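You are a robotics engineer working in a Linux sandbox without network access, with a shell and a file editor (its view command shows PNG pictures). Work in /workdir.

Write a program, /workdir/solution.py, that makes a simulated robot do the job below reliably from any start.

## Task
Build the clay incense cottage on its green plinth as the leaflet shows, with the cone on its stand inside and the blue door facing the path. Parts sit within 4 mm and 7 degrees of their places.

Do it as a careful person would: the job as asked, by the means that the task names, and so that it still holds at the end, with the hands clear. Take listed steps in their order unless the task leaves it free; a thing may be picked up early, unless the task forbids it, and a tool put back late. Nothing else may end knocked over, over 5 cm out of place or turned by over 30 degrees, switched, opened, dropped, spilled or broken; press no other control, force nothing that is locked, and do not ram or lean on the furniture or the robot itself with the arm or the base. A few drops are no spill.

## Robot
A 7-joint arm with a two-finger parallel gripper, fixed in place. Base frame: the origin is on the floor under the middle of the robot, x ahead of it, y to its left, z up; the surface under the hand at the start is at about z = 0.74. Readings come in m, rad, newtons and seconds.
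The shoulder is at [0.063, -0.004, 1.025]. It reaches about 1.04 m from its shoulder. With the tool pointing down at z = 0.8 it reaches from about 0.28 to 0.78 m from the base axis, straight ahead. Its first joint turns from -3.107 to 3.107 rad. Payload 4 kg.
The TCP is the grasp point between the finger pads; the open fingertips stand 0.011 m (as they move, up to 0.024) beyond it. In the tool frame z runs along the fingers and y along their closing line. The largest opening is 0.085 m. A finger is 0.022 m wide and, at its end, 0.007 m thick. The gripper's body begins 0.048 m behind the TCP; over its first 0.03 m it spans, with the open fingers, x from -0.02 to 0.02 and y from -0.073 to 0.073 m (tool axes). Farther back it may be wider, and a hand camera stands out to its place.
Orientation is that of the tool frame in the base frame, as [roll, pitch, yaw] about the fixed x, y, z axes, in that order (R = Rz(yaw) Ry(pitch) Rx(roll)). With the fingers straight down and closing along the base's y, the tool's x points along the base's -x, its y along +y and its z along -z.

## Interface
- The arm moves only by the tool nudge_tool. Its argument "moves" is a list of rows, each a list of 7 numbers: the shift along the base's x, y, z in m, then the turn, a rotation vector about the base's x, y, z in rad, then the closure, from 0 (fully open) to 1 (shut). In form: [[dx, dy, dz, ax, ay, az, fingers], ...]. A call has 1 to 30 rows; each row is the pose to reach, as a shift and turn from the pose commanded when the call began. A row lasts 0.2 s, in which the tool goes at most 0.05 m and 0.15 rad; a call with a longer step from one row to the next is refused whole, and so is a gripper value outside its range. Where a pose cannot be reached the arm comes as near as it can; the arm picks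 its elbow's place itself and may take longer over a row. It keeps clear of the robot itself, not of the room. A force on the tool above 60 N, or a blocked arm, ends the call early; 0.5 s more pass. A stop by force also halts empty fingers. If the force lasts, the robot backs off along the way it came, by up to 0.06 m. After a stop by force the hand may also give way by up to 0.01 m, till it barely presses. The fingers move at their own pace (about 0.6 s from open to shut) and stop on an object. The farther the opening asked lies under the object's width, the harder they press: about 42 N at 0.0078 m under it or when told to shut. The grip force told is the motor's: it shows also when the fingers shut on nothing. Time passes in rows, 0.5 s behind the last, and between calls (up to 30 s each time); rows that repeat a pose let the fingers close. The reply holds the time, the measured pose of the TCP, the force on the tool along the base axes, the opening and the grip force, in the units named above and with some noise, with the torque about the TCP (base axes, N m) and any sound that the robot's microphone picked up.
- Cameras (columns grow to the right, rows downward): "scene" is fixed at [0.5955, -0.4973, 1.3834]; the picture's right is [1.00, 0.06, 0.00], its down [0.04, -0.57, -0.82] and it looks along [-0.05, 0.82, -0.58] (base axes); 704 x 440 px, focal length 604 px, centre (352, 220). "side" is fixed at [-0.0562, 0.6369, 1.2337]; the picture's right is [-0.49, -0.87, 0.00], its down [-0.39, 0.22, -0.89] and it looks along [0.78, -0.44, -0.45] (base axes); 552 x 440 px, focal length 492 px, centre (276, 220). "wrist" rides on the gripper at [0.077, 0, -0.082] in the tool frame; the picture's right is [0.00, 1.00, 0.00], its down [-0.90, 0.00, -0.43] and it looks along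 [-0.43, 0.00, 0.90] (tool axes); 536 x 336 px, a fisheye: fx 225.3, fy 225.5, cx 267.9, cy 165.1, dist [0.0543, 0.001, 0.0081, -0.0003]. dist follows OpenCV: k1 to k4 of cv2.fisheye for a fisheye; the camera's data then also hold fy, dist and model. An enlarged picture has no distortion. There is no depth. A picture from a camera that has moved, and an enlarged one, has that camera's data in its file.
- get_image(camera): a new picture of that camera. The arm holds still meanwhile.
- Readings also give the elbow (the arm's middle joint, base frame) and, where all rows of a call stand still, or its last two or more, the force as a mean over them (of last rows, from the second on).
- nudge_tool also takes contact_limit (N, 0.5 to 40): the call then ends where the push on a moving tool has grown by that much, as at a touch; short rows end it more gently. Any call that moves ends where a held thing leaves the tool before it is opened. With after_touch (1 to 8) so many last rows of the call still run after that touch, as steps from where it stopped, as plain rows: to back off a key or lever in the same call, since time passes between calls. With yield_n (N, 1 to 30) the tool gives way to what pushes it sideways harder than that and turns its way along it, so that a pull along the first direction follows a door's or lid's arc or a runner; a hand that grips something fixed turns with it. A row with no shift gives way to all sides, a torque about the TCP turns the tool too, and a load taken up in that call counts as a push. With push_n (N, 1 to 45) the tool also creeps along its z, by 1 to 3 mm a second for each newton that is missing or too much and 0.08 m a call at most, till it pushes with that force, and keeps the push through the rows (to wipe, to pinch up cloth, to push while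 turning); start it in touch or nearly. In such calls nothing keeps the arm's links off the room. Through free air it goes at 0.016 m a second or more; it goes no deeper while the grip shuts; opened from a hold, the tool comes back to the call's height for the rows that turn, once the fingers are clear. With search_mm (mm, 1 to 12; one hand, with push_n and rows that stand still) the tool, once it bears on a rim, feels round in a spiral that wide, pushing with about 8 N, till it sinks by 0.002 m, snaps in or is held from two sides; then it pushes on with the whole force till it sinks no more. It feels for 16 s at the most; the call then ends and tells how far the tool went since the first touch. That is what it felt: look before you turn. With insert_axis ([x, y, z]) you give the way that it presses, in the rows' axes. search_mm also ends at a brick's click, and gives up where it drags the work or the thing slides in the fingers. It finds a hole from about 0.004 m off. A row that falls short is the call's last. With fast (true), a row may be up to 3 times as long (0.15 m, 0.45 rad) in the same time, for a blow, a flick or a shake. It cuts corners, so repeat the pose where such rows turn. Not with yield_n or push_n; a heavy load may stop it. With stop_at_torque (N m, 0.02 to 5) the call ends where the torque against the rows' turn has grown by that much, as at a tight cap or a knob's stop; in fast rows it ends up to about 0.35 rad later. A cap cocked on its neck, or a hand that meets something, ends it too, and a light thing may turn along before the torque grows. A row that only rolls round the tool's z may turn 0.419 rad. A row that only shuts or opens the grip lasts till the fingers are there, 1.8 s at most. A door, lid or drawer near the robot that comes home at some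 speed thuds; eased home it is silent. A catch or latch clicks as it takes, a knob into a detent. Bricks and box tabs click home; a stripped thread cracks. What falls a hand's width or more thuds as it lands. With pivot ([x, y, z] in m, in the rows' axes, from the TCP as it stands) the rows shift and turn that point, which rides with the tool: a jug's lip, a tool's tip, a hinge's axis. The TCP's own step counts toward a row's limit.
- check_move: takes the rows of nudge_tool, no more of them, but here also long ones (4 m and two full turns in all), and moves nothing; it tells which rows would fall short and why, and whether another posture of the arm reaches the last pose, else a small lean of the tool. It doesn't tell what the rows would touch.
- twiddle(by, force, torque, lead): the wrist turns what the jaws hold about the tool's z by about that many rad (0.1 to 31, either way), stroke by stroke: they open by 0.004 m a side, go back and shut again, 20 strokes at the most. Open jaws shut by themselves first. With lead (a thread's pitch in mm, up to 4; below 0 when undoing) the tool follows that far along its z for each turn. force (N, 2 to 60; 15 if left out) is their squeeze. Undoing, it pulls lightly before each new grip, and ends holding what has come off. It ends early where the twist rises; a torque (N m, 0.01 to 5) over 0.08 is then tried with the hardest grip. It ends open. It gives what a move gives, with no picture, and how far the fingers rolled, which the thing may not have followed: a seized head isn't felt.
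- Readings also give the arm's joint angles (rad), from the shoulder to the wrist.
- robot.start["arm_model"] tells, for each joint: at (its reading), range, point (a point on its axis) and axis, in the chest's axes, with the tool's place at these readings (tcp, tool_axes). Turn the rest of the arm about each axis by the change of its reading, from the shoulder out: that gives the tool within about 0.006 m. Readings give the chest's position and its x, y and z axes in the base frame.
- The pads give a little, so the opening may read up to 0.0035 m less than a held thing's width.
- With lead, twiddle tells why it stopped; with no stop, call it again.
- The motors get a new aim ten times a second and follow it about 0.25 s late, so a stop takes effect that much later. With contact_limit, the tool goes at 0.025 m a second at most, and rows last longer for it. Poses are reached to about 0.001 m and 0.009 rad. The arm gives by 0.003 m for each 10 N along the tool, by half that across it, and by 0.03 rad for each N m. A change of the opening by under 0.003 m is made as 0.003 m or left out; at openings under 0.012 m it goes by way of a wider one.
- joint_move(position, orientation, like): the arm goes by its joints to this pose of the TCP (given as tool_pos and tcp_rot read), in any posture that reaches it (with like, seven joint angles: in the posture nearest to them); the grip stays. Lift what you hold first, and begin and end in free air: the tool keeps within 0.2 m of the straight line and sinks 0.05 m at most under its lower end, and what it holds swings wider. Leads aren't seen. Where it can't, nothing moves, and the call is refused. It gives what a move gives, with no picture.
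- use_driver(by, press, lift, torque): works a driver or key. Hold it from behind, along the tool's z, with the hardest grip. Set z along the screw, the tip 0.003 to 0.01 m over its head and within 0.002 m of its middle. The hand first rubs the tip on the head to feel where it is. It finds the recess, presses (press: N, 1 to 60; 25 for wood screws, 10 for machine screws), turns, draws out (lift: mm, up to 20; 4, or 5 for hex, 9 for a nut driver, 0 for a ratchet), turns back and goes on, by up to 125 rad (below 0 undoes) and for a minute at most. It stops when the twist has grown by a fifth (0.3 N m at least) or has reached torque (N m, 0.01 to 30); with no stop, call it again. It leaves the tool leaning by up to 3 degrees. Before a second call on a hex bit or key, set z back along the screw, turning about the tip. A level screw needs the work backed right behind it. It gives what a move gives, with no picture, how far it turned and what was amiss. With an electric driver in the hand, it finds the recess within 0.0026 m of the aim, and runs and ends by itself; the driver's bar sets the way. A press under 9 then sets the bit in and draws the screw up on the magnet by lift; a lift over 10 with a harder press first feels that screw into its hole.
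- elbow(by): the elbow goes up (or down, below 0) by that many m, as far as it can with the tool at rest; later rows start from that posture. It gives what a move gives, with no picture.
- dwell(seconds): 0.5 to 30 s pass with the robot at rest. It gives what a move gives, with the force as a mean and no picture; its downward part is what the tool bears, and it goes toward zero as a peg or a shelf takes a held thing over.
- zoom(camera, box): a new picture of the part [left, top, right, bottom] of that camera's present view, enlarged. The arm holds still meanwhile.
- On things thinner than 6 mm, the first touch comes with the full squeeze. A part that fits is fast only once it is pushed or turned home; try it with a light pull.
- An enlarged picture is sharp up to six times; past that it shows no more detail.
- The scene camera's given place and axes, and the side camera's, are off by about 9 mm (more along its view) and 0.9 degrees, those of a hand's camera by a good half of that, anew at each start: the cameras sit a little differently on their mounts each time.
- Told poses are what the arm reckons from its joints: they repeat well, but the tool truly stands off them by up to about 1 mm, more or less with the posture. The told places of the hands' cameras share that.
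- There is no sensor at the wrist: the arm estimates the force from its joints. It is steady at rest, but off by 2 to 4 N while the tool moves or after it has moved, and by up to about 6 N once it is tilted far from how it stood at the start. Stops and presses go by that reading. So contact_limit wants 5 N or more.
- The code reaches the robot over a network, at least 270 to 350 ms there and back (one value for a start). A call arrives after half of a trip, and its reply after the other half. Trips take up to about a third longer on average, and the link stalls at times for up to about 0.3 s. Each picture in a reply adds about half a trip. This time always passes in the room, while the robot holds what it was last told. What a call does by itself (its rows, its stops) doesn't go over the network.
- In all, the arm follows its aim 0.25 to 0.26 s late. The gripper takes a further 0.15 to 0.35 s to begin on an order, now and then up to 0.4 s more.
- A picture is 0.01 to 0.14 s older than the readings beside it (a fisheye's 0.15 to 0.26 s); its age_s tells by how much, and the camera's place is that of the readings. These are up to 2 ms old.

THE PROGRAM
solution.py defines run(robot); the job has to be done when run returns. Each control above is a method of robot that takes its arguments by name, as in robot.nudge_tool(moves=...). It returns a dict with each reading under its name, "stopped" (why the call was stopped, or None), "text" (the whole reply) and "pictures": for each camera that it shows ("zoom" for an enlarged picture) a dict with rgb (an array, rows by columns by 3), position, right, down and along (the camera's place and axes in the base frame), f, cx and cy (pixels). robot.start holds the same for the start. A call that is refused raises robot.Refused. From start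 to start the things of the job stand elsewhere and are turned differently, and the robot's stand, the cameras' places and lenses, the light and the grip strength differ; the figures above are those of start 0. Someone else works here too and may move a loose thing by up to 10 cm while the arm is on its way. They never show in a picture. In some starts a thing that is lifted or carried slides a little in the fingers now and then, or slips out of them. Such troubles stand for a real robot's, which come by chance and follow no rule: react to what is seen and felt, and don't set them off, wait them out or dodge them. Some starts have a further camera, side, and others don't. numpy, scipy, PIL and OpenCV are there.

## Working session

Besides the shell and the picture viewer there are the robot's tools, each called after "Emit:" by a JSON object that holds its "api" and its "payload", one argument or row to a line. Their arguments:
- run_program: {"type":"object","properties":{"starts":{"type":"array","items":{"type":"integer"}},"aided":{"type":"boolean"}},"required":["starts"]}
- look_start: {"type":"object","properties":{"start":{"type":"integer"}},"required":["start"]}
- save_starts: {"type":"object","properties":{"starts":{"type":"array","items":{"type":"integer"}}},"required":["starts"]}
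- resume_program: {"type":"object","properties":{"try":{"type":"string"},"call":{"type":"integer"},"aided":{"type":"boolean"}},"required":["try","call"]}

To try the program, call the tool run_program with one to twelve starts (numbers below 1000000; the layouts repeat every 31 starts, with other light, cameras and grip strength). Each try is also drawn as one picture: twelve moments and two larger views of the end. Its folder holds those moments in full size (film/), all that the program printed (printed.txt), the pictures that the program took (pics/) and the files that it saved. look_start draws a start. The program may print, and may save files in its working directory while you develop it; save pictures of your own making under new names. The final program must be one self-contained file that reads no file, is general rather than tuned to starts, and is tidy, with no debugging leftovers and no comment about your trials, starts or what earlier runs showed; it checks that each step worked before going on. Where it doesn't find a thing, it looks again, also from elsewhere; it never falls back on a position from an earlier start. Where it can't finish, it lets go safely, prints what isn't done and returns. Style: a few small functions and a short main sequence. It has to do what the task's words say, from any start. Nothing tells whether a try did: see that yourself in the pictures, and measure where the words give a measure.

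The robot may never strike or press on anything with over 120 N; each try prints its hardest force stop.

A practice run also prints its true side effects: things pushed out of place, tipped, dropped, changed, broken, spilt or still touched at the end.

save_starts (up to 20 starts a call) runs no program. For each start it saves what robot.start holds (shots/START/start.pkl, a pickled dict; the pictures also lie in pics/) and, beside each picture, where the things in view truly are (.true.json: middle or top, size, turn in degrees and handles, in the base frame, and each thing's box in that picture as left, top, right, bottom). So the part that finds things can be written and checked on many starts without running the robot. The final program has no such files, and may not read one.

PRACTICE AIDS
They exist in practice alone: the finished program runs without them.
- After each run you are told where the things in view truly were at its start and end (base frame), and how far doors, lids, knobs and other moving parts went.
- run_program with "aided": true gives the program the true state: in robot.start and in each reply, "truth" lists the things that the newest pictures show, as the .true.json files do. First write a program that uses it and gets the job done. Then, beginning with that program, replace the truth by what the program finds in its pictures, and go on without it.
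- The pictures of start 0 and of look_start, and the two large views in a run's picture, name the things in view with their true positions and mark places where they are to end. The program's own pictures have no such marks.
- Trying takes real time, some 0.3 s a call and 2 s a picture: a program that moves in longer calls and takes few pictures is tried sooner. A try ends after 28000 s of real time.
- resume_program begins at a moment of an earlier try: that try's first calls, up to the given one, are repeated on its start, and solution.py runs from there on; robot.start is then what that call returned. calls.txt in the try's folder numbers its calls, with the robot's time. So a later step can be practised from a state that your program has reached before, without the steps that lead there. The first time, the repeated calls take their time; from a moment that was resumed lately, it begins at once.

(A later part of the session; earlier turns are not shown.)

```bash
cd /workdir && cat src/c_see.py
```

```text
# ---------------------------------------------------------------- seeing
# Colours are told by log(R/G), log(B/G) and log brightness, each less that of the table's wood.
# A score is above 0 where a pixel has the colour.

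COLOURS = {
    "hole": lambda red, blue, light: [-3 * light],
    "green": lambda red, blue, light: [4 * (-red - 0.22), 4 * (0.2 - blue)],
    "blue": lambda red, blue, light: [5 * (-red - 0.22), 5 * (blue - 0.33)],
    "purple": lambda red, blue, light: [4 * (red - 0.1), 4 * (blue - 0.3)],
    "brown": lambda red, blue, light: [9 * (red - 0.13 + 0.1 * np.minimum(-0.25 - light, 0)),
                                       9 * (0.5 - red), 9 * (0.1 - blue), 9 * (blue + 0.35)],
    "orange": lambda red, blue, light: [5 * (red - 0.3), 5 * (-blue - 0.3 * red - 0.08)],
    "yellow": lambda red, blue, light: [5 * (0.4 - red), 5 * red, 5 * (-blue - 0.3)],
    "red": lambda red, blue, light: [5 * (red - 0.4), 5 * (blue + 0.4 * red - 0.03), 5 * (0.3 - blue)],
    "white": lambda red, blue, light: [12 * (0.7 * blue - 0.3 * red - 0.055), 12 * (0.4 - blue),
                                       12 * (red + 0.3), 12 * (0.05 - red), 2 * (light + 1.1)],
    "bright": lambda red, blue, light: [12 * (blue - 0.5 * abs(red + 0.1) + 0.25 * light - 0.16), 12 * (0.4 - blue)],
    "paper": lambda red, blue, light: [20 * (blue - 0.04), 20 * (0.17 - blue), 20 * (-red - 0.03), 5 * (light + 0.15)],
    "beech": lambda red, blue, light: [25 * (-blue - 0.04), 12 * (red + 0.1), 12 * (0.2 - red), 4 * (light + 0.6)],
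}


def camera_pose(picture):
    axes = np.c_[picture["right"], picture["down"], picture["along"]]
    return pose(picture["position"], Rotation.from_matrix(axes).as_rotvec())


class View:
    """A picture without distortion of the ball of some radius round a target."""

    def __init__(self, picture, eye, target, radius):
        self.eye, self.target, self.radius, self.told = eye, target, radius, camera_pose(picture)
        self.f, self.centre = picture["f"], np.array([picture["cx"], picture["cy"]]) - 0.5
        self.size = np.array(picture["rgb"].shape[1::-1])
        log = np.log(cv2.GaussianBlur(picture["rgb"].astype(np.float32), (0, 0), 1.0) + 8)
        self.tones = np.dstack([log[..., 0] - log[..., 1], log[..., 2] - log[..., 1], log.mean(2)])
        self.scores = {}

    @property
    def camera(self):
        return self.told @ self.eye.mount

    def score(self, colour):
        if colour not in self.scores:
            score = np.minimum.reduce(COLOURS[colour](*np.moveaxis(self.tones - self.eye.wood, 2, 0)))
            self.scores[colour] = score if colour == "hole" else np.clip(score, -1, 1)
        return self.scores[colour]

    def project(self, points):
        local = (points - self.camera[:3, 3]) @ self.camera[:3, :3]
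        return local[..., :2] / np.maximum(local[..., 2:], 0.01) * self.f + self.centre

    def on_level(self, pixel, z):
        """Where the ray through a pixel meets the level z."""
        ray = self.camera[:3, :3] @ np.r_[(pixel - self.centre) / self.f, 1]
        return self.camera[:3, 3] + ray * (z - self.camera[2, 3]) / min(ray[2], -0.01)

    def scale(self, points):
        """Pixels to the metre at these points."""
        return self.f / np.maximum((points - self.camera[:3, 3]) @ self.camera[:3, 2], 0.01)

    def shows(self, colour, points, beyond=0.0):
        """From 0 to 1, whether the picture has the colour at each point."""
        pixels = np.rint(self.project(points)).astype(int)
        within = np.clip(pixels, 0, self.size - 1)
        shown = np.clip(0.5 + self.score(colour)[within[..., 1], within[..., 0]], 0, 1)
        return np.where((pixels == within).all(-1), shown, beyond)


@dataclass(eq=False)
class Thing:
    kind: Kind
    place: np.ndarray
    match: float = 1.0

    @property
    def middle(self):
        return apply(self.place, self.kind.shape.middle)

    @property
    def looks(self):
        """The shape that the camera is to look for."""
        return self.kind.top if self.kind.top and self.place[2, 2] > 0.7 else self.kind.shape

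    def distance(self, points):
        local = apply(inverse(self.place), points)
        return min(outside_by(faces, local).min() for faces in self.kind.shape.faces)

    def is_like(self, other):
        """Whether both could be the same thing, seen twice."""
        return (self.kind.shape.colour == other.kind.shape.colour
                and min(self.distance(other.middle[None]), other.distance(self.middle[None])) < 14 * MM)


def distinct(things):
    """The best match of each group of like things."""
    kept = []
    for thing in sorted(things, key=lambda t: -t.match):
        if not any(thing.is_like(other) for other in kept):
            kept.append(thing)
    return kept


def grown(mask, by):
    return cv2.dilate(mask, np.ones((2 * by + 1, 2 * by + 1), np.uint8))


def patches(view, colour):
    """Masks of the patches of a colour round the view's target, but for those set in white."""
    scale = view.scale(view.target)
    mask = cv2.morphologyEx(np.uint8(view.score(colour) > 0), cv2.MORPH_OPEN, np.ones((3, 3), np.uint8))
    _, labels, stats, middles = cv2.connectedComponentsWithStats(mask)
    for i in 1 + np.flatnonzero(stats[1:, cv2.CC_STAT_AREA] > (9 * MM * scale) ** 2):
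        off = norm(view.on_level(middles[i], view.target[2]) - view.target)
        if off < 0.88 * view.radius and stats[i, 2:4].max() < 0.35 * scale:
            patch = np.uint8(labels == i)
            round_it = grown(patch, int(14 * MM * scale)) > grown(patch, int(3 * MM * scale))
            if (view.score("white")[round_it] > 0).sum() <= 0.5 * round_it.sum():
                yield patch


def overlay(view, patch, thing):
    """Shifts a thing till its silhouette covers the patch best; its match tells how well, up to 1."""
    pieces = [view.project(apply(thing.place, piece)) for piece in thing.looks.pieces]
    rim = int(6 * MM * view.scale(thing.middle)) + 1
    corner = np.floor(np.vstack(pieces).min(0)) - rim
    size = (np.vstack(pieces).max(0) - corner).astype(int) + rim + 2
    figure = np.zeros(size[::-1], np.uint8)
    for pixels in pieces:
        cv2.fillConvexPoly(figure, cv2.convexHull(np.int32((pixels - corner) * 8)), 1, shift=3)
    box = np.array(cv2.boundingRect(patch)).reshape(2, 2)
    play = np.maximum(box[1] - size + 2 * rim, 0) // 2 + rim
    first = box[0] + (box[1] - size) // 2 - play
    area = cv2.warpAffine(patch, np.c_[np.eye(2), -first], tuple((size + 2 * play).tolist()), flags=cv2.INTER_NEAREST)
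    inside, near = (cv2.matchTemplate(area, m, cv2.TM_CCORR) for m in (figure, grown(figure, rim)))
    _, match, _, best = cv2.minMaxLoc(inside / (figure.sum() + near - inside))
    anchor = apply(thing.place, thing.looks.middle)
    place = pose(view.on_level(view.project(anchor) + first + best - corner, anchor[2]) - anchor) @ thing.place
    if thing.kind.mark:
        match += 0.2 * view.shows(thing.kind.mark.colour, apply(place, thing.kind.mark.points)).mean()
    return Thing(thing.kind, place, match)


def guesses(view, patch, kind, rest, period):
    """A kind, resting in one way where the patch is, at each turn that looks different."""
    left, top, width, height = cv2.boundingRect(patch)
    level = apply(rest, Thing(kind, rest).looks.middle)[2]
    x, y, _ = view.on_level(np.array([left + width / 2, top + height / 2]), level)
    return [Thing(kind, upright(x, y, 0, yaw) @ rest) for yaw in angles(int(period / 0.13) + 1, period)]


def find_things(view, kinds, floor):
    """For each patch in the view, each of the kinds that could make it, in each way of resting on the floor."""
    found = []
    for colour in {(kind.top or kind.shape).colour for kind in kinds}:
        for patch, kind in product(patches(view, colour), kinds):
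            size = np.sqrt(patch.sum()) / (2 * kind.shape.radius * view.scale(view.target))
            if (kind.top or kind.shape).colour == colour and 0.1 < size < 1.1:
                for rest, period in kind.rests:
                    tries = guesses(view, patch, kind, lifted(rest, floor), period)
                    found.append(max((overlay(view, patch, guess) for guess in tries), key=lambda t: t.match))
    return [thing for thing in found if thing.match > 0.55]


def sheets(view):
    """A score that is 1 within the outlines of large stretches of paper, print and all, and -1 elsewhere."""
    score = np.full(view.size[::-1], -1.0)
    mask = cv2.morphologyEx(np.uint8(view.score("paper") > 0.4), cv2.MORPH_OPEN, np.ones((3, 3), np.uint8))
    for rim in cv2.findContours(mask, cv2.RETR_EXTERNAL, cv2.CHAIN_APPROX_SIMPLE)[0]:
        if cv2.contourArea(rim) > (0.05 * view.scale(view.target)) ** 2:
            cv2.fillConvexPoly(score, cv2.convexHull(rim), 1.0)
    return score


def leaflet_match(views, spots, yaw, margin):
    """For a leaflet at each spot, the share of paper on its face less that before and beside it."""
    def paper(xs, zs, ahead=0):
        points = np.array([(x, 0.7 * z - 96 - ahead, z) for x in xs for z in zs]) * MM
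        points = spots[:, None] + apply(upright(0, 0, 0, yaw), points)
        shown = np.array([view.shows("sheet", points, np.nan) for view in views])
        return (np.nansum(shown, 0) / (np.isfinite(shown).sum(0) + 0.1)).mean(1)

    across = np.linspace(margin - 210, 210 - margin, 9)
    return (paper(across, (margin, 60, 120)) - paper(across, [0], margin)
            - paper((-210 - margin, 210 + margin), (margin, 30, 50)))


def find_leaflet(views):
    """The leaflet, sought in ever finer steps; None if the views don't show it."""
    for view in views:
        view.scores["sheet"] = sheets(view)
    spot = np.mean([view.target for view in views], 0)
    yaw = np.arctan2(spot[1], spot[0]) - np.pi / 2
    for reach, swing, count, margin in ((0.6, 1.1, 41, 25), (0.08, 0.12, 17, 12), (0.015, 0.03, 9, 6)):
        steps, yaws = np.linspace(-reach, reach, count), yaw + np.linspace(-swing, swing, count // 2 + 1)
        spots = np.array(list(product(steps, steps, [0]))) + spot
        matches = np.array([leaflet_match(views, spots, trial, margin) for trial in yaws])
        yaw, spot = yaws[matches.max(1).argmax()], spots[matches.max(0).argmax()]
    return Thing(LEAFLET, upright(*spot, yaw), matches.max()) if matches.max() > 0.3 else None


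def outline(view, shape, place):
    """Points along a shape's outline in a view, in its own axes, and the outward normals in the picture."""
    hulls = []
    for piece in shape.pieces:
        pixels = view.project(apply(place, piece))
        order = cv2.convexHull(pixels.astype(np.float32), returnPoints=False)[:, 0]
        side = np.roll(pixels[order], -1, 0) - pixels[order]
        length = np.maximum(norm(side, axis=1), 1e-6)
        hulls.append((piece[order], pixels[order], np.c_[side[:, 1], -side[:, 0]] / length[:, None], length))
    points, normals = [], []
    for corners, _, sides, length in hulls:
        ends = np.cumsum(length)
        along = np.arange(3, ends[-1], max(6, ends[-1] / 200))
        i = np.searchsorted(ends, along)
        ahead = corners[(i + 1) % len(ends)]
        points.append(ahead + (corners[i] - ahead) * ((ends[i] - along) / length[i])[:, None])
        normals.append(sides[i])
    points, normals = np.vstack(points), np.vstack(normals)
    outside = view.project(apply(place, points)) + 2 * normals
    keep = ((outside > 4) & (outside < view.size - 5)).all(1)
    for _, pixels, sides, _ in hulls:
        keep &= ((outside[:, None] - pixels) * sides).sum(2).max(1) > 0
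    return points[keep], normals[keep]


def find_edges(view, shape, place, reach):
    """The picture's edges within reach of a shape's outline, and the share of it that has one."""
    points, normals = outline(view, shape, place)
    span = min(reach * view.scale(apply(place, shape.middle)), 100)
    steps = np.arange(-span - 3, span + 3, 0.5)
    lines = view.project(apply(place, points))[:, None] + normals[:, None] * steps[:, None]
    profile = map_coordinates(view.score(shape.colour), (lines[..., 1], lines[..., 0]), order=1, mode="nearest")
    drop = -10 * gaussian_filter1d(profile, 2, axis=1, order=1, mode="nearest")
    best = (drop * (1 - 0.3 * (steps / steps[0]) ** 2)).argmax(1)
    rows = np.arange(len(best))
    good = (drop[rows, best] > 0.4) & (abs(steps[best]) <= span + 0.5)
    return points[good], lines[rows, best][good], normals[good], good.sum() / (len(good) + 1)


def misfit(view, place, edges):
    """How far, in m, the edges lie from the outline."""
    world = apply(place, edges[0])
    return ((view.project(world) - edges[1]) * edges[2]).sum(1) / view.scale(world)


def slack(x=0, y=0, z=0, roll=0, pitch=0, yaw=0):
    """How far a pose may be off, in mm and degrees."""
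    return np.r_[np.array([x, y, z]) * MM, np.radians([roll, pitch, yaw])]


FLAT = slack(20, 20, yaw=20)


def fit(view, shape, place, freedom=FLAT, reaches=(4, 2, 1, 0.8), axes=None):
    """Moves a shape onto its edges, along and about the given axes or level ones. Gives its pose and the share met."""
    axes = pose(apply(place, shape.middle)) if axes is None else axes
    local = inverse(axes) @ place

    def moved(x):
        return axes @ pose(x[:3] * freedom[:3], x[3:] * freedom[3:]) @ local

    def errors(x, edges, reach):
        off = misfit(view, moved(x), edges) / (0.2 * reach * MM)
        return np.r_[np.sign(off) * np.sqrt(np.log1p(off ** 2)), x]

    step = np.zeros(6)
    for reach in reaches:
        edges = find_edges(view, shape, moved(step), reach * MM)
        step = least_squares(errors, step, args=(edges, reach), max_nfev=15).x
    return moved(step), find_edges(view, shape, moved(step), 0.6 * MM)[3]
```

```bash
cd /workdir && cat src/d_arm.py src/e_eye.py src/f_plan.py
```

```text
# ---------------------------------------------------------------- the table and what stands on it

class Bench:
    """The things seen so far. Those built in are kept in the plinth's axes."""

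    def __init__(self):
        self.table = 0.74
        self.plinth = self.leaflet = None
        self.loose, self.built = [], []

    def on_plinth(self, thing):
        return Thing(thing.kind, self.plinth.place @ thing.place)

    def screens(self):
        return [self.on_plinth(thing) for thing in self.built] + [self.leaflet] * bool(self.leaflet)

    def obstacles(self):
        things = self.screens() + self.loose
        return [thing for thing in things if thing.kind is not PLINTH] + [self.plinth] if self.plinth else things

    def like(self, kind, near=None):
        """The loose things that could be of this kind, the likeliest first."""
        things = [thing for thing in self.loose if thing.kind.shape.colour == kind.shape.colour]
        if near is None:
            return sorted(things, key=lambda thing: (thing.kind is not kind, -thing.match))
        return sorted((thing for thing in things if norm(thing.middle - near) < 0.14),
                      key=lambda thing: (thing.kind is not kind, norm(thing.middle - near)))

    def in_sight(self, view, thing):
        line = np.linspace(thing.middle, view.camera[:3, 3], 60)
        return all(screen.distance(line) > 5 * MM for screen in self.screens())

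    def is_gone(self, view, thing):
        inner = apply(thing.place, 0.7 * thing.looks.points + 0.3 * thing.looks.middle)
        return self.in_sight(view, thing) and view.shows(thing.looks.colour, inner, 1.0).mean() < 0.2

    def update(self, views):
        """Notes the loose things that the views show and forgets those that have gone."""
        found = [thing for view in views for thing in distinct(find_things(view, LOOSE, self.table))
                 if self.in_sight(view, thing)]
        self.loose = distinct(found) + [thing for thing in self.loose if not any(map(thing.is_like, found))
                                        and not any(self.is_gone(view, thing) for view in views)]


def clearance(points, things):
    """How far the points keep from the things, up to 30 mm."""
    least = 30 * MM
    for thing in things:
        near = points[norm(points - thing.middle, axis=1) < thing.kind.shape.radius + least]
        least = min(least, thing.distance(near)) if len(near) else least
    return least


# ---------------------------------------------------------------- moving

FULL_OPENING = 0.085
FINGERTIP = 0.024  # beyond the TCP, with the fingers nearly shut
DOWN = pose(turn=(np.pi, 0, 0))


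def struts(*sections):
    """Points all through the hull of these sections."""
    ends = np.array(list(combinations(solid(*sections), 2)))
    points = np.vstack(np.linspace(ends[:, 0], ends[:, 1], 9))
    return points[np.unique(np.rint(points / (4 * MM)), axis=0, return_index=True)[1]]


@cache
def hand_points(opening):
    """The fingers, the gripper's body, the wrist and its camera, in tool axes."""
    half = opening / MM / 2
    tip = np.sqrt(57.5 ** 2 - (half - 5.5) ** 2) - 33
    pieces = [(plate(20, 43, -48), plate(37.5, 43, -65), plate(37.5, 43, -140)),
              (plate(47, 47, -140, corner=27), plate(47, 47, -300, corner=27)),
              (plate(22, 20, -73, 82), plate(22, 20, -117, 82)),
              (plate(25, 47, -140, 60), plate(25, 47, -170, 60)),
              (plate(14, 18, -62, -50), plate(14, 18, -114, -50))]
    for side in (-1, 1):
        pad, joint = side * (half + 4), plate(16, 8, tip - 48, 0, side * (half + 24))
        pieces += [(plate(11, 4, tip, 0, pad), plate(11, 4, tip - 37, 0, pad)),
                   (plate(13.5, 4, tip - 18, 0, pad), joint),
                   (joint, plate(20, 25, -68, 0, side * 43), plate(20, 25, -85, 0, side * 43))]
    return np.vstack([struts(*piece) for piece in pieces])


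def hand_pose(point, yaw, lean=0.0):
    """Tool pointing down with its camera toward yaw; a lean tips the fingers that way."""
    return upright(*point, yaw) @ pose(turn=(0, -lean, 0)) @ DOWN


def split(tool):
    """A tool pose as its tilt from straight down (a rotation vector) and its yaw."""
    axis = np.array([tool[1, 2], -tool[0, 2], 0])
    tilt = axis / max(norm(axis), 1e-9) * np.arccos(np.clip(-tool[2, 2], -1, 1))
    level = pose(turn=-tilt) @ tool
    return tilt, np.arctan2(level[1, 0], level[0, 0])


def between(start, goal, step):
    """Poses along the straight way to goal, at most a step apart."""
    shift, turn = goal[:3, 3] - start[:3, 3], turn_between(start, goal)
    count = int(max(norm(shift) / step, norm(turn) / 0.13)) + 1
    return [pose(start[:3, 3] + shift * t, turn * t) @ pose(-start[:3, 3]) @ start
            for t in np.linspace(0, 1, count + 1)[1:]]


class Arm:
    """Absolute moves, clear of the things on the bench, on top of the robot's relative ones."""

    def __init__(self, robot, bench):
        self.robot, self.bench = robot, bench
        model = robot.start["arm_model"]
        joints = np.array(model["point"])
        self.shoulder = np.array(robot.start["chest position"]) + [*joints[0, :2], joints[1, 2]]
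        self.hand_length = norm(joints[5] - model["tcp"])
        self.upper, self.lower = norm(joints[[3, 5]] - joints[[1, 3]], axis=1)
        self.bend_limit = model["range"][5][1] - 0.05
        self.asked_opening = FULL_OPENING
        self.held = None  # a thing in tool axes
        self.read(robot.start)
        self.aim = self.now

    def read(self, reply):
        self.now = pose(reply["tool_pos"], Rotation.from_euler("xyz", reply["tcp_rot"]).as_rotvec())
        self.opening, self.roll = reply["opening"], reply["joint angles"][6]

    def bearing(self, point):
        return np.arctan2(point[1] - self.shoulder[1], point[0] - self.shoulder[0])

    def twist(self, tool):
        """Roughly what the last joint reads at this pose."""
        return wrap(split(tool)[1] - self.bearing(tool[:3, 3] - self.hand_length * tool[:3, 2]))

    def overreach(self, tool):
        """Above 0 where the elbow would have to be straight or the wrist bent to its end; in m."""
        wrist = tool[:3, 3] - self.hand_length * tool[:3, 2] - self.shoulder
        distance = norm(wrist)
        cosine = (self.lower ** 2 + distance ** 2 - self.upper ** 2) / (2 * self.lower * distance)
        slope = np.arcsin(wrist[2] / distance) - np.arccos(np.clip(cosine, -1, 1))
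        forearm = np.r_[np.cos(slope) * wrist[:2] / norm(wrist[:2]), np.sin(slope)]
        bend = np.arccos(np.clip(forearm @ tool[:3, 2], -1, 1))
        return max(distance - self.upper - self.lower + 7 * MM, 0.1 * (bend - self.bend_limit))

    def in_reach(self, tool, pivot=None):
        """The pose, tipped outward about the pivot as little as brings it within reach."""
        pivot = tool[:3, 3] if pivot is None else pivot
        bearing = self.bearing(pivot)
        for _ in range(60):
            beyond = self.overreach(tool)
            if beyond <= 0:
                break
            turn = (beyond + MM) * np.array([np.sin(bearing), -np.cos(bearing), 0])
            tool = pose(pivot, turn) @ pose(-pivot) @ tool
        return tool

    def is_free(self, tool, things):
        """Whether the hand and what it holds pass well over the standing parts and clear of these things."""
        points = hand_points(round(self.opening, 2))
        if self.held:
            points = np.vstack([points, apply(self.held.place, self.held.kind.shape.points)])
        points = apply(tool, points)
        return points[:, 2].min() > self.bench.table + 0.1 and clearance(points, things) > 20 * MM

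    def follow(self, way, step=0.045, **options):
        """Goes through the poses. Tells whether a touch ended the move; any other stop is trouble."""
        rows = [row for start, goal in zip([self.aim] + way, way) for row in between(start, goal, step)]
        closure = float(np.clip(1 - self.asked_opening / FULL_OPENING, 0, 1))
        for first in range(0, len(rows), 30):
            batch = rows[first:first + 30]
            reply = self.robot.nudge_tool(moves=[
                [*(row[:3, 3] - self.aim[:3, 3]).tolist(), *turn_between(self.aim, row).tolist(), closure]
                for row in batch], **options)
            self.read(reply)
            stopped = reply["stopped"] or "out of reach" in reply["text"]
            self.aim = self.now if stopped else batch[-1]
            if self.held and self.opening < 2.5 * MM:
                self.held = None
                raise Trouble("it slipped out of the fingers")
            if "as much as was asked" in str(stopped):
                return True
            if stopped:
                raise Trouble(reply["stopped"] or "a pose was out of reach")
        return False

    def settle(self, goal):
        """Comes to rest at a pose nearby, as exactly as the joints allow."""
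        for _ in range(4):
            self.follow([goal, goal], step=10 * MM)
            if norm(self.now[:2, 3] - goal[:2, 3]) < 0.5 * MM:
                return
            self.aim = self.now

    def set_opening(self, opening):
        self.asked_opening = opening
        self.follow([self.aim])

    def crossing(self, goal, height):
        """Poses from over the tool to over goal, at least this high, that never wind the wrist past its end."""
        (tilt0, yaw0), (tilt1, yaw1) = split(self.aim), split(goal)
        swing = self.twist(goal) - self.roll - wrap(self.twist(self.aim) - self.roll)
        swing += wrap(self.bearing(goal[:3, 3]) - self.bearing(self.aim[:3, 3]))
        swing += wrap(yaw1 - yaw0 - swing)
        first, last = (np.maximum(tool[:3, 3], [-np.inf, -np.inf, height]) for tool in (self.aim, goal))
        count = int(max(norm(last - first) / 0.038, (abs(swing) + norm(tilt1 - tilt0)) / 0.115)) + 1
        for t in np.linspace(0, 1, count + 1):
            yield self.in_reach(pose(first + (last - first) * t, tilt0 + (tilt1 - tilt0) * t)
                                @ hand_pose((0, 0, 0), yaw0 + swing * t))

    def travel(self, goal):
        """Goes up as far as the way is free, across, and down to goal."""
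        things = self.bench.obstacles()
        for height in np.arange(min(self.aim[2, 3], goal[2, 3]), 1.25, 0.01):
            if all(self.is_free(tool, things) for tool in self.crossing(goal, height)):
                way = list(self.crossing(goal, height))
                way = between(self.aim, way[0], 0.03) + way[1:] + between(way[-1], goal, 0.03)
                return self.follow([self.in_reach(tool) for tool in way] + [goal])
        raise Trouble("there is no free way for the hand")


# ---------------------------------------------------------------- the wrist camera

class Eye:
    """Takes enlarged wrist pictures, corrected for how the camera sits on its mount."""

    def __init__(self, robot, arm):
        self.robot, self.arm = robot, arm
        self.lens = robot.start["pictures"]["wrist"]
        self.told = inverse(arm.now) @ camera_pose(self.lens)
        self.mount = np.eye(4)
        self.wood = np.array([0.16, -0.25, 4.9])

    def shoot(self, target, radius):
        """A view of the ball of this radius round the target."""
        local = apply(inverse(self.arm.now @ self.told @ self.mount), target)
        angle = np.arctan2(norm(local[:2]), local[2])
        middle = local[:2] / (norm(local[:2]) + 1e-9) * angle * (1 + self.lens["dist"][0] * angle ** 2)
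        middle = middle * self.lens["f"] + [self.lens["cx"], self.lens["cy"]]
        half = self.lens["f"] * np.arctan(radius / norm(local))
        size = np.array(self.lens["rgb"].shape[1::-1])
        box = np.r_[np.clip(middle - half, 0, size - 20), np.clip(middle + half, 20, size)]
        return View(self.robot.zoom(camera="wrist", box=box.tolist())["pictures"]["zoom"], self, target, radius)

    def look(self, target, radius, yaw=None, height=None, lean=0.0, aside=0.0):
        """Brings the camera over the target, as near the height as is free, and shoots."""
        yaw = self.arm.bearing(target) if yaw is None else yaw
        height = height or max(3 * radius, 0.13)
        tool = hand_pose((0, 0, 0), yaw, max(lean, np.arctan(radius / height) - 0.33))
        tool[:3, 3] = target + aside * tool[:3, 1] - tool[:3, :3] @ (self.told @ self.mount)[:3, 3]
        things = self.arm.bench.obstacles()
        goals = (self.arm.in_reach(lifted(tool, h), target) for h in np.arange(height, 0.55, 0.01))
        goal = next((goal for goal in goals if self.arm.is_free(goal, things)), None)
        if goal is None:
            raise Trouble("there is no free place to look from")
        self.arm.travel(goal)
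        self.arm.follow([goal])
        return self.shoot(target, radius)

    def learn_wood(self, views):
        tones = np.vstack([view.tones[::6, ::6].reshape(-1, 3) for view in views])
        for _ in range(3):
            self.wood = np.median(tones[(abs(tones - self.wood) < [0.06, 0.06, 0.3]).all(1)], 0)

    def calibrate(self, plinth):
        """Finds the mount's error from five looks at the plinth, and gives the plinth's true place."""
        bearing, side = self.arm.bearing(plinth.middle), np.copysign(1.6, self.arm.roll)
        views = [self.look(plinth.middle, 0.12, bearing + twist, height, lean) for twist, height, lean in
                 ((side, 0.22, 0), (0, 0.21, 0), (0, 0.23, 0.55), (0, 0.36, 0.3), (-side, 0.22, 0))]
        guessed = [distinct(find_things(view, [PLINTH], self.arm.bench.table)) for view in views]
        if not all(guessed):
            raise Trouble("the plinth is not where it was seen")
        seen = [fit(view, HOLES, guess[0].place, slack(20, 20, 20, yaw=20), (8, 5, 3, 1.5))[0]
                for view, guess in zip(views, guessed)]

        def place(x):
            self.mount = pose(x[:3], x[3:6])
            return seen[1] @ upright(*x[6:])

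        def errors(x, found, reach):
            frame = place(x)
            return np.concatenate([misfit(view, frame, edges) / (0.2 * reach * MM)
                                   for view, edges in zip(views, found)] + [x[:6] / 0.01])

        x, frames = np.zeros(10), seen
        for reach in (1.5, 1.5, 1, 0.8):
            found = [find_edges(view, HOLES, frame, reach * MM) for view, frame in zip(views, frames)]
            x = least_squares(errors, x, args=(found, reach), loss="soft_l1", x_scale=MM).x
            frames = [place(x)] * len(views)
        if np.sort([find_edges(view, HOLES, frames[0], 0.7 * MM)[3] for view in views])[0] < 0.6:
            self.mount = np.eye(4)
            raise Trouble("the looks at the plinth do not agree")
        return Thing(PLINTH, frames[0])


# ---------------------------------------------------------------- choosing a grip

PLAY = 14 * MM   # the fingers open this much wider than a part
HOVER = 30 * MM  # the hand pauses this far over a grip


@dataclass
class Plan:
    grip: Grip
    tool: np.ndarray  # in the part's axes
    seat: np.ndarray


def grip_pose(part, grip, spin, lean, table):
    """The tool's pose for a grip, raised to keep the fingertips off the table; None if it then misses the part."""
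    pads = grip.tip + 11 * MM * abs(np.sin(lean)) + 10 * MM * np.cos(lean)
    tool = part.place @ hand_pose((0, 0, pads), spin, lean) @ pose((0, 0, 10 * MM - FINGERTIP))
    tips = apply(tool, plate(11, grip.width / MM / 2 + 15, FINGERTIP / MM))
    rise = max(table + 2.5 * MM - tips[:, 2].min(), 0)
    return lifted(tool, rise) if rise < 16 * MM and tool[2, 2] < -0.6 else None


def awkwardness(arm, tool, rise, tipping):
    """What it costs to work at this pose and straight over it; infinite where the arm can't."""
    beyond = max(arm.overreach(lifted(tool, rise)), 0)
    if beyond > tipping or abs(arm.twist(tool)) > 2.4 or tool[2, 2] > -0.6:
        return np.inf
    return np.arccos(-tool[2, 2].clip(-1, 1)) ** 2 + 0.02 * abs(arm.twist(tool)) + 15 * beyond


def tightness(tool, grip, things, table):
    """What it costs to bring the open hand down to this pose; infinite where it would touch."""
    points = apply(tool, hand_points(grip.width + PLAY))
    gap = clearance(np.vstack([points + rise * UP for rise in (0, 0.015, HOVER)]), things)
    return 50 * max(12 * MM - gap, 0) if min(gap, points[:, 2].min() - table + MM) > 2 * MM else np.inf


def plan_grip(arm, part, seats):
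    """The easiest grip that takes the part from where it rests to one of the seats, or None."""
    kind, table = part.kind, arm.bench.table
    things = [thing for thing in arm.bench.obstacles() if not thing.is_like(part)]
    tipping = 0.04 if kind.sink > 0.05 else 0.0
    options = []
    for grip in kind.grips:
        for spin, lean in product(grip.spins, np.arange(grip.lean, 0.95, 0.1)):
            pick = grip_pose(part, grip, spin, lean, table)
            cost = np.inf if pick is None else awkwardness(arm, pick, HOVER, tipping / 2) + 100 * grip.drop
            for seat in seats if cost < np.inf else ():
                put = lifted(seat @ inverse(part.place) @ pick, grip.drop)
                options.append((cost + awkwardness(arm, put, kind.sink + 10 * MM - grip.drop, tipping),
                                Plan(grip, inverse(part.place) @ pick, seat), (pick, put)))
    best, least, costs = None, np.inf, {}
    for cost, plan, tools in sorted(options, key=lambda option: option[0]):
        if cost >= least:
            break
        for tool in tools:
            key = tuple(tool.round(3).flat)
            if cost < least and key not in costs:
                costs[key] = tightness(tool, plan.grip, things, table)
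            cost += costs.get(key, np.inf)
        if cost < least:
            best, least = plan, cost
    return best
```

```bash
cd /workdir && cat src/g_build.py src/z_dev.py build.sh
```

```text
# ---------------------------------------------------------------- finding the parts

def survey(eye, turn=0.0):
    """Views of all of the table within reach, from well over the leaflet."""
    shoulder, views = eye.arm.shoulder, []
    for reach, bearings in ((0.40, (80, 45, 10, -25)), (0.64, (-35, -10, 15, 40, 65)), (0.84, (55, 35, 15, -5, -25))):
        for bearing in np.radians(bearings) + turn:
            spot = [shoulder[0] + reach * np.cos(bearing), shoulder[1] + reach * np.sin(bearing), eye.arm.bench.table]
            views.append(eye.look(np.array(spot), 0.25, height=0.44))
    return views


def take_stock(eye, bench, attempt):
    """Finds the leaflet, the plinth and the parts, and learns the camera's errors on the way."""
    views = survey(eye, 0.1 * attempt)
    eye.learn_wood(views)
    bench.leaflet, bench.loose = find_leaflet(views, np.mean([view.target for view in views], 0)), []
    bench.update(views)
    plinths = bench.like(PLINTH)
    if not plinths or not bench.leaflet:
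        raise Trouble("the plinth or the leaflet is not to be seen")
    bench.plinth = eye.calibrate(plinths[0])
    bench.table = bench.plinth.place[2, 3] + PLINTH.shape.points[:, 2].min()
    bench.leaflet, bench.loose = find_leaflet(views, np.r_[bench.leaflet.place[:2, 3], bench.table]), []
    bench.update(views)


def look_round(eye, point):
    return eye.look(np.r_[point[:2], eye.arm.bench.table], 0.2, height=0.34)


def look_at(eye, thing, yaw=None, margin=8 * MM, **where):
    return eye.look(apply(thing.place, thing.looks.middle), thing.looks.radius + margin, yaw, **where)


def measured(view, thing, freedom=FLAT, shape=None):
    """The thing where its edges are in the view, or None if too few of them are there."""
    place, share = fit(view, shape or thing.looks, thing.place, freedom)
    return Thing(thing.kind, place, share) if share > 0.55 else None


def inspect(eye, guess, kind):
    """The part of this kind that a close look finds at the guess, or None."""
    view = look_at(eye, guess, margin=25 * MM)
    things = [thing for thing in find_things(view, [kind], eye.arm.bench.table) if thing.is_like(guess)]
    part = max(filter(None, (measured(view, thing) for thing in things)), key=lambda t: t.match, default=None)
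    if part and kind.mark:
        yaw = eye.arm.bearing(part.middle)
        yaw += wrap(np.arctan2(part.place[1, 0], part.place[0, 0]) - yaw, np.pi)
        view = eye.look(part.middle, 0.05, yaw, 0.18, aside=0.09)
        if view.shows(kind.mark.colour, apply(part.place, kind.mark.points)).mean() < 0.3:
            return None
    return part


def loose_parts(eye, bench, kind):
    """Yields the loose parts of a kind, each freshly seen; when none is left, it looks all over the table again."""
    for turn in (0.0, 0.15, -0.15):
        if turn:
            bench.update(survey(eye, turn))
        for known in bench.like(kind):
            bench.update([look_round(eye, known.middle)])
            for guess in bench.like(kind, known.middle):
                part = inspect(eye, guess, kind)
                if part:
                    yield part


# ---------------------------------------------------------------- handling the parts

PECKS = sorted(product(np.arange(-4, 5) * 0.8 * MM, repeat=2), key=lambda p: np.hypot(p[0] / 1.5, p[1]))[:25]


def slide_seen(eye, arm):
    """How far down its own axis the held part appears to have slid."""
    held = Thing(arm.held.kind, arm.now @ arm.held.place)
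    view = eye.shoot(held.middle, held.kind.shape.radius + 12 * MM)
    place, _ = fit(view, held.kind.shape, held.place, slack(0.3, 1, 20), (8, 5, 3, 1.5, 0.8), arm.now)
    return (inverse(held.place) @ place)[2, 3]


def pick_up(eye, arm, part, plan):
    """Grips the part, after a last look from over it and one from just above the grip."""
    arm.asked_opening = plan.grip.width + PLAY
    part = measured(look_at(eye, part, split(part.place @ plan.tool)[1]), part)
    if not part:
        raise Trouble("it has been moved")
    tool = part.place @ plan.tool
    arm.travel(arm.in_reach(lifted(tool, HOVER)))
    arm.settle(arm.in_reach(lifted(tool, HOVER)))
    seen = measured(eye.shoot(part.middle, part.kind.shape.radius + 10 * MM), part, shape=part.kind.shape)
    if not seen or norm(seen.middle - part.middle) > 3 * MM:
        raise Trouble("it has been moved")
    if arm.follow([arm.in_reach(tool)], 10 * MM, contact_limit=8) and arm.now[2, 3] > tool[2, 3] + 3 * MM:
        raise Trouble("something is in the fingers' way")
    arm.set_opening(0.0)
    if not -5 * MM < arm.opening - plan.grip.width < 3 * MM or arm.opening < 2.5 * MM:
        arm.set_opening(plan.grip.width + PLAY)
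        raise Trouble("the fingers did not close on it")
    place = inverse(plan.tool)
    place[[0, 2], 3] = (inverse(arm.now) @ part.place)[[0, 2], 3]
    arm.held = Thing(part.kind, place)
    arm.bench.loose = [thing for thing in arm.bench.loose if not thing.is_like(part)]


def insert(eye, arm, seat, sink, unslid):
    """Lowers the held part till it stands on its seat, feeling round for the way in. Tells whether it got there."""
    def over(offset, height):
        foot = pose(apply(upright(0, 0, height, split(arm.aim)[1]), [*offset, 0])) @ seat
        return arm.in_reach(foot @ inverse(arm.held.place), foot[:3, 3])

    def lower(offset, force):
        heights = np.r_[np.arange((arm.now @ arm.held.place)[2, 3] - seat[2, 3], -0.01, -0.005)[1:], -0.012]
        arm.follow([over(offset, height) for height in heights], contact_limit=force)
        return (arm.now @ arm.held.place)[2, 3] - seat[2, 3]

    arm.travel(over((0, 0), sink + 20 * MM))
    for offset in PECKS:
        arm.follow([over(offset, sink + 15 * MM)] * 2)
        slide = slide_seen(eye, arm) - unslid
        if abs(slide) > 2 * MM:
            arm.held.place = arm.held.place @ pose(slide * UP)
        arm.settle(over(offset, sink + 6 * MM))
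        height = lower(offset, 6)
        if 3 * MM < height < sink - 2 * MM:
            height = lower(offset, 10)
        if height < min(sink / 2 + 1.5 * MM, 14 * MM):
            return True
    return False


def let_go(arm):
    arm.held = None
    arm.set_opening(min(arm.opening + PLAY, FULL_OPENING))


# ---------------------------------------------------------------- the cottage

def leaflet_steps():
    """Each part where it belongs, in the plinth's axes, with the things that its seat is found by."""
    def at(kind, x, y, z, yaw=0.0):
        return Thing(kind, upright(x * MM, y * MM, z * MM, yaw))

    holes = [at(Kind("hole", Shape("hole", rim), []), 0, 0, 0) for rim in HOLES.pieces]
    stand, roof, posts = at(STAND, 0, 0, -12), at(ROOF, 0, 0, 60), [at(POST, x, y, -12) for x, y in SOCKETS]
    return [(stand, holes[4:]), (at(CONE, 0, 0, 7), [stand]), *((post, [hole]) for post, hole in zip(posts, holes)),
            (at(ROUND_WALL, 0, 34, 0), posts[1::2]), (at(SQUARE_WALL, -42, 0, 0, np.pi / 2), posts[:2]),
            (at(SQUARE_WALL, 42, 0, 0, np.pi / 2), posts[2:]), (at(DOOR_WALL, 0, -34, 0), posts[::2]),
            (roof, posts[::3]), (at(CHIMNEY, 0, 0, 130), [roof])]


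def find_plinth(eye, bench):
    """Finds the plinth anew near where it was."""
    view = look_round(eye, bench.plinth.middle)
    for guess in distinct(find_things(view, [PLINTH], bench.table)):
        plinth = measured(look_at(eye, guess), guess)
        if plinth:
            bench.plinth = plinth
            return
    raise Trouble("the plinth is not to be seen")


def seat_shift(eye, bench, guides, yaw):
    """How far the guides stand from where they are thought to be, as a pose; None if one isn't there."""
    shifts = []
    for guide in map(bench.on_plinth, guides):
        seen = measured(look_at(eye, guide, yaw), guide, slack(20, 20, yaw=3))
        if not seen:
            return None
        shifts.append(seen.middle - guide.middle)
    return pose(np.mean(shifts, 0))


def build_in(eye, arm, bench, target, guides):
    """Fetches a part, puts it in its seat and checks that it stands there."""
    kind = target.kind
    for part in loose_parts(eye, bench, kind):
        plan = plan_grip(arm, part, [bench.plinth.place @ target.place @ upright(0, 0, 0, a) for a in angles(kind.turns)])
        if plan:
            break
    else:
        raise Trouble("none is to be seen where the hand can take it")
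    pick_up(eye, arm, part, plan)
    unslid = slide_seen(eye, arm)
    shift = seat_shift(eye, bench, guides, split(plan.seat @ plan.tool)[1])
    if shift is None or not insert(eye, arm, lifted(shift @ plan.seat, plan.grip.drop), kind.sink - plan.grip.drop, unslid):
        insert(eye, arm, part.place, 13 * MM, unslid)
        let_go(arm)
        bench.loose.append(part)
        find_plinth(eye, bench)
        raise Trouble("it did not go into its seat")
    let_go(arm)
    bench.built.append(target)
    placed = Thing(kind, shift @ bench.on_plinth(target).place)
    seen = measured(look_at(eye, placed, split(arm.aim)[1]), placed)
    if not seen or norm(seen.middle - placed.middle) > 3 * MM:
        bench.built.pop()
        bench.loose.append(seen or placed)
        raise Trouble("it does not stand in its seat")


def persist(what, step, times):
    """Repeats a step till it works."""
    for attempt in range(times):
        try:
            return step(attempt)
        except Trouble as trouble:
            print(f"{what}: {trouble}")
    raise Trouble(f"{what} failed {times} times")


def run(robot):
    bench = Bench()
    arm = Arm(robot, bench)
    eye = Eye(robot, arm)
    steps = leaflet_steps()
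    try:
        persist("looking over the table", lambda attempt: take_stock(eye, bench, attempt), 3)
        for target, guides in steps:
            persist(target.kind.name, lambda _: build_in(eye, arm, bench, target, guides), 5)
        print("The cottage is built.")
    except (Trouble, robot.Refused) as trouble:
        print(f"Stopped, as {trouble}. Not built in:", ", ".join(t.kind.name for t, _ in steps[len(bench.built):]))


# ==== dev wrapper
import pickle, time, traceback, builtins
np.set_printoptions(precision=3, suppress=True, linewidth=200)
_LOG, _TXT, _R = [], [], {}
def _say(*a):
    _TXT.append('%6.1f ' % _R.get('clock', 0) + ' '.join(str(x) for x in a))
_print = builtins.print
def print(*a):
    _say('PRINT', *a); _print('%.0f' % _R.get('clock', 0), *a)
def _truth(kind, point):
    c = [t for t in _R.get('truth') or [] if kind.name in t['name']]
    return min(c, key=lambda t: norm(np.array(t['centre']) - point), default=None)
def _desc(t):
    if t is None: return 'None'
    tr = _truth(t.kind, t.middle)
    return '%s %s y%.0f %sq%.2f' % (t.kind.name, t.middle, np.degrees(np.arctan2(t.place[1, 0], t.place[0, 0])), 'LYING ' if t.place[2, 2] < .8 else '', t.match) + (
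        ' err %s y%s t%s' % (((t.middle - tr['centre']) * 1000).round(0), tr.get('yaw'), tr.get('tilt')) if tr else '')
def _wrap(name, after):
    f = globals()[name]
    def g(*a, **k):
        r = f(*a, **k); after(r, *a, **k); return r
    globals()[name] = g
_shoot = Eye.shoot
def _shoot2(self, target, radius):
    v = _shoot(self, target, radius); fr = traceback.extract_stack()
    tag = '/'.join(f.name for f in fr[-6:-1] if f.name not in ('look', 'look_at', 'g', '<lambda>', 'persist', '<listcomp>', 'run', 'build_in'))
    _LOG.append(dict(tag=tag, jpg=cv2.imencode('.png' if _PNG else '.jpg', _R['rgb'], [] if _PNG else [1, 97])[1], told=v.told, f=v.f, centre=v.centre, target=target, radius=radius, mount=self.mount, wood=self.wood,
                     tool=self.arm.now, truth=_R.get('truth'), clock=_R['clock'], call=_R['n'], held=self.arm.held and (self.arm.held.kind.name, self.arm.held.place), fits=[]))
    v.n = len(_LOG) - 1
    return v
_PNG = False
Eye.shoot = _shoot2
_fit = fit
def fit(view, shape, place, *a, **k):
    r = _fit(view, shape, place, *a, **k); _LOG[view.n]['fits'].append(dict(colour=shape.colour, pieces=shape.pieces, start=place, end=r[0], share=r[1])); return r
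_wrap('measured', lambda r, view, thing, *a, **k: _say('   #%d' % view.n, _LOG[view.n]['tag'], _desc(r) if r else 'FAILED %s q%.2f' % (thing.kind.name, _LOG[view.n]['fits'][-1]['share']), 'd', ((r.middle - thing.middle) * 1000).round(1) if r else ''))
_wrap('inspect', lambda r, eye, guess, kind: _say(' inspect', _desc(guess), '->', bool(r)))
_wrap('plan_grip', lambda r, arm, part, seats: _say(' plan', r and 'tilt %.2f twists %.1f %.1f drop %s' % (np.arccos(min(1, -(part.place @ r.tool)[2, 2])), arm.twist(part.place @ r.tool), arm.twist(r.seat @ r.tool), r.grip.drop)))
def _sl(r, eye, arm):
    tr = _truth(arm.held.kind, arm.now[:3, 3])
    _say('   #%d slide %.1f q%.2f open %.1f' % (len(_LOG) - 1, r * 1000, _LOG[-1]['fits'][-1]['share'], arm.opening * 1000), tr and ((apply(inverse(arm.now), tr['centre']) - arm.held.middle) * 1000).round(1), tr and tr.get('tilt'))
_wrap('slide_seen', _sl)
def _ts(r, eye, bench, attempt):
    _say('stock: table %.4f' % bench.table, 'mount', eye.mount[:3, 3], 'wood', eye.wood, 'leaflet', bench.leaflet.place[:2, 3], '%.2f' % bench.leaflet.match)
    T = _R['truth']; _R['truth'] = _R['start']
    for t in bench.loose: _say('     ', _desc(t))
    _R['truth'] = T
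_wrap('take_stock', _ts)
_insert = insert
def insert(eye, arm, seat, *a):
    _R['seat'] = (arm, seat); _R['pecks'] = 0
    try: return _insert(eye, arm, seat, *a)
    finally: _R['seat'] = None; _R.setdefault('np', []).append(_R['pecks'])
_build = build_in
def build_in(eye, arm, bench, target, guides):
    _say('==', target.kind.name, 'call', _R['n']); return _build(eye, arm, bench, target, guides)
class _Robot:
    def __init__(self, robot):
        self.r, self.start, self.Refused = robot, robot.start, robot.Refused
        _R.update(n=0, clock=0, truth=robot.start.get('truth'), start=robot.start.get('truth'), last={})
    def __getattr__(self, name):
        def call(**k):
            t0 = time.time(); r = getattr(self.r, name)(**k); _R['t' + name] = _R.get('t' + name, 0) + time.time() - t0; _R['n'] += 1; _R['clock'] = r.get('clock', _R['clock'])
            if name == 'zoom':
                _R['rgb'] = r['pictures']['zoom']['rgb']; _R['truth'] = r.get('truth')
            else:
                touch = 'as much as was asked' in str(r['stopped'])
                if r['stopped'] and not touch or 'reach' in r['text'] or 'sound' in r or 'hear' in r['text']:
                    _say('   !!', _R['n'], r['stopped'], r.get('sound'), np.round(r['tool_pos'], 3), r['opening'], np.round(r['wrist_force'], 0))
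                if 'contact_limit' in k and _R.get('seat'):
                    arm, seat = _R['seat']; _R['pecks'] += 1
                    now = pose(r['tool_pos'], Rotation.from_euler('xyz', r['tcp_rot']).as_rotvec())
                    _say('   peck', k['contact_limit'], ((now @ arm.held.place - seat)[:3, 3] * 1000).round(1), touch, np.round(r['wrist_force'], 0))
            return r
        return call
_run = run
def run(robot):
    t0 = time.time()
    try: _run(_Robot(robot))
    except Exception:
        _say(traceback.format_exc()); _print(traceback.format_exc()[-600:])
    finally:
        _print('pecks', _R.get('np'), 'pics', len(_LOG), 'real %.0f zoom %.0f move %.0f cpu %.0f' % (time.time() - t0, _R['tzoom'], _R['tnudge_tool'], time.process_time()))
        pickle.dump(_LOG, open('log.pkl', 'wb')); open('log.txt', 'w').write('\n'.join(_TXT) + '\n')
#!/bin/sh
cd /workdir
cat src/a_geom.py src/b_shapes.py src/c_see.py src/d_arm.py src/e_eye.py src/f_plan.py src/g_build.py > solution.py
[ "$1" = final ] || cat src/z_dev.py >> solution.py
python -c "import ast;ast.parse(open('solution.py').read())" && wc -l solution.py
```

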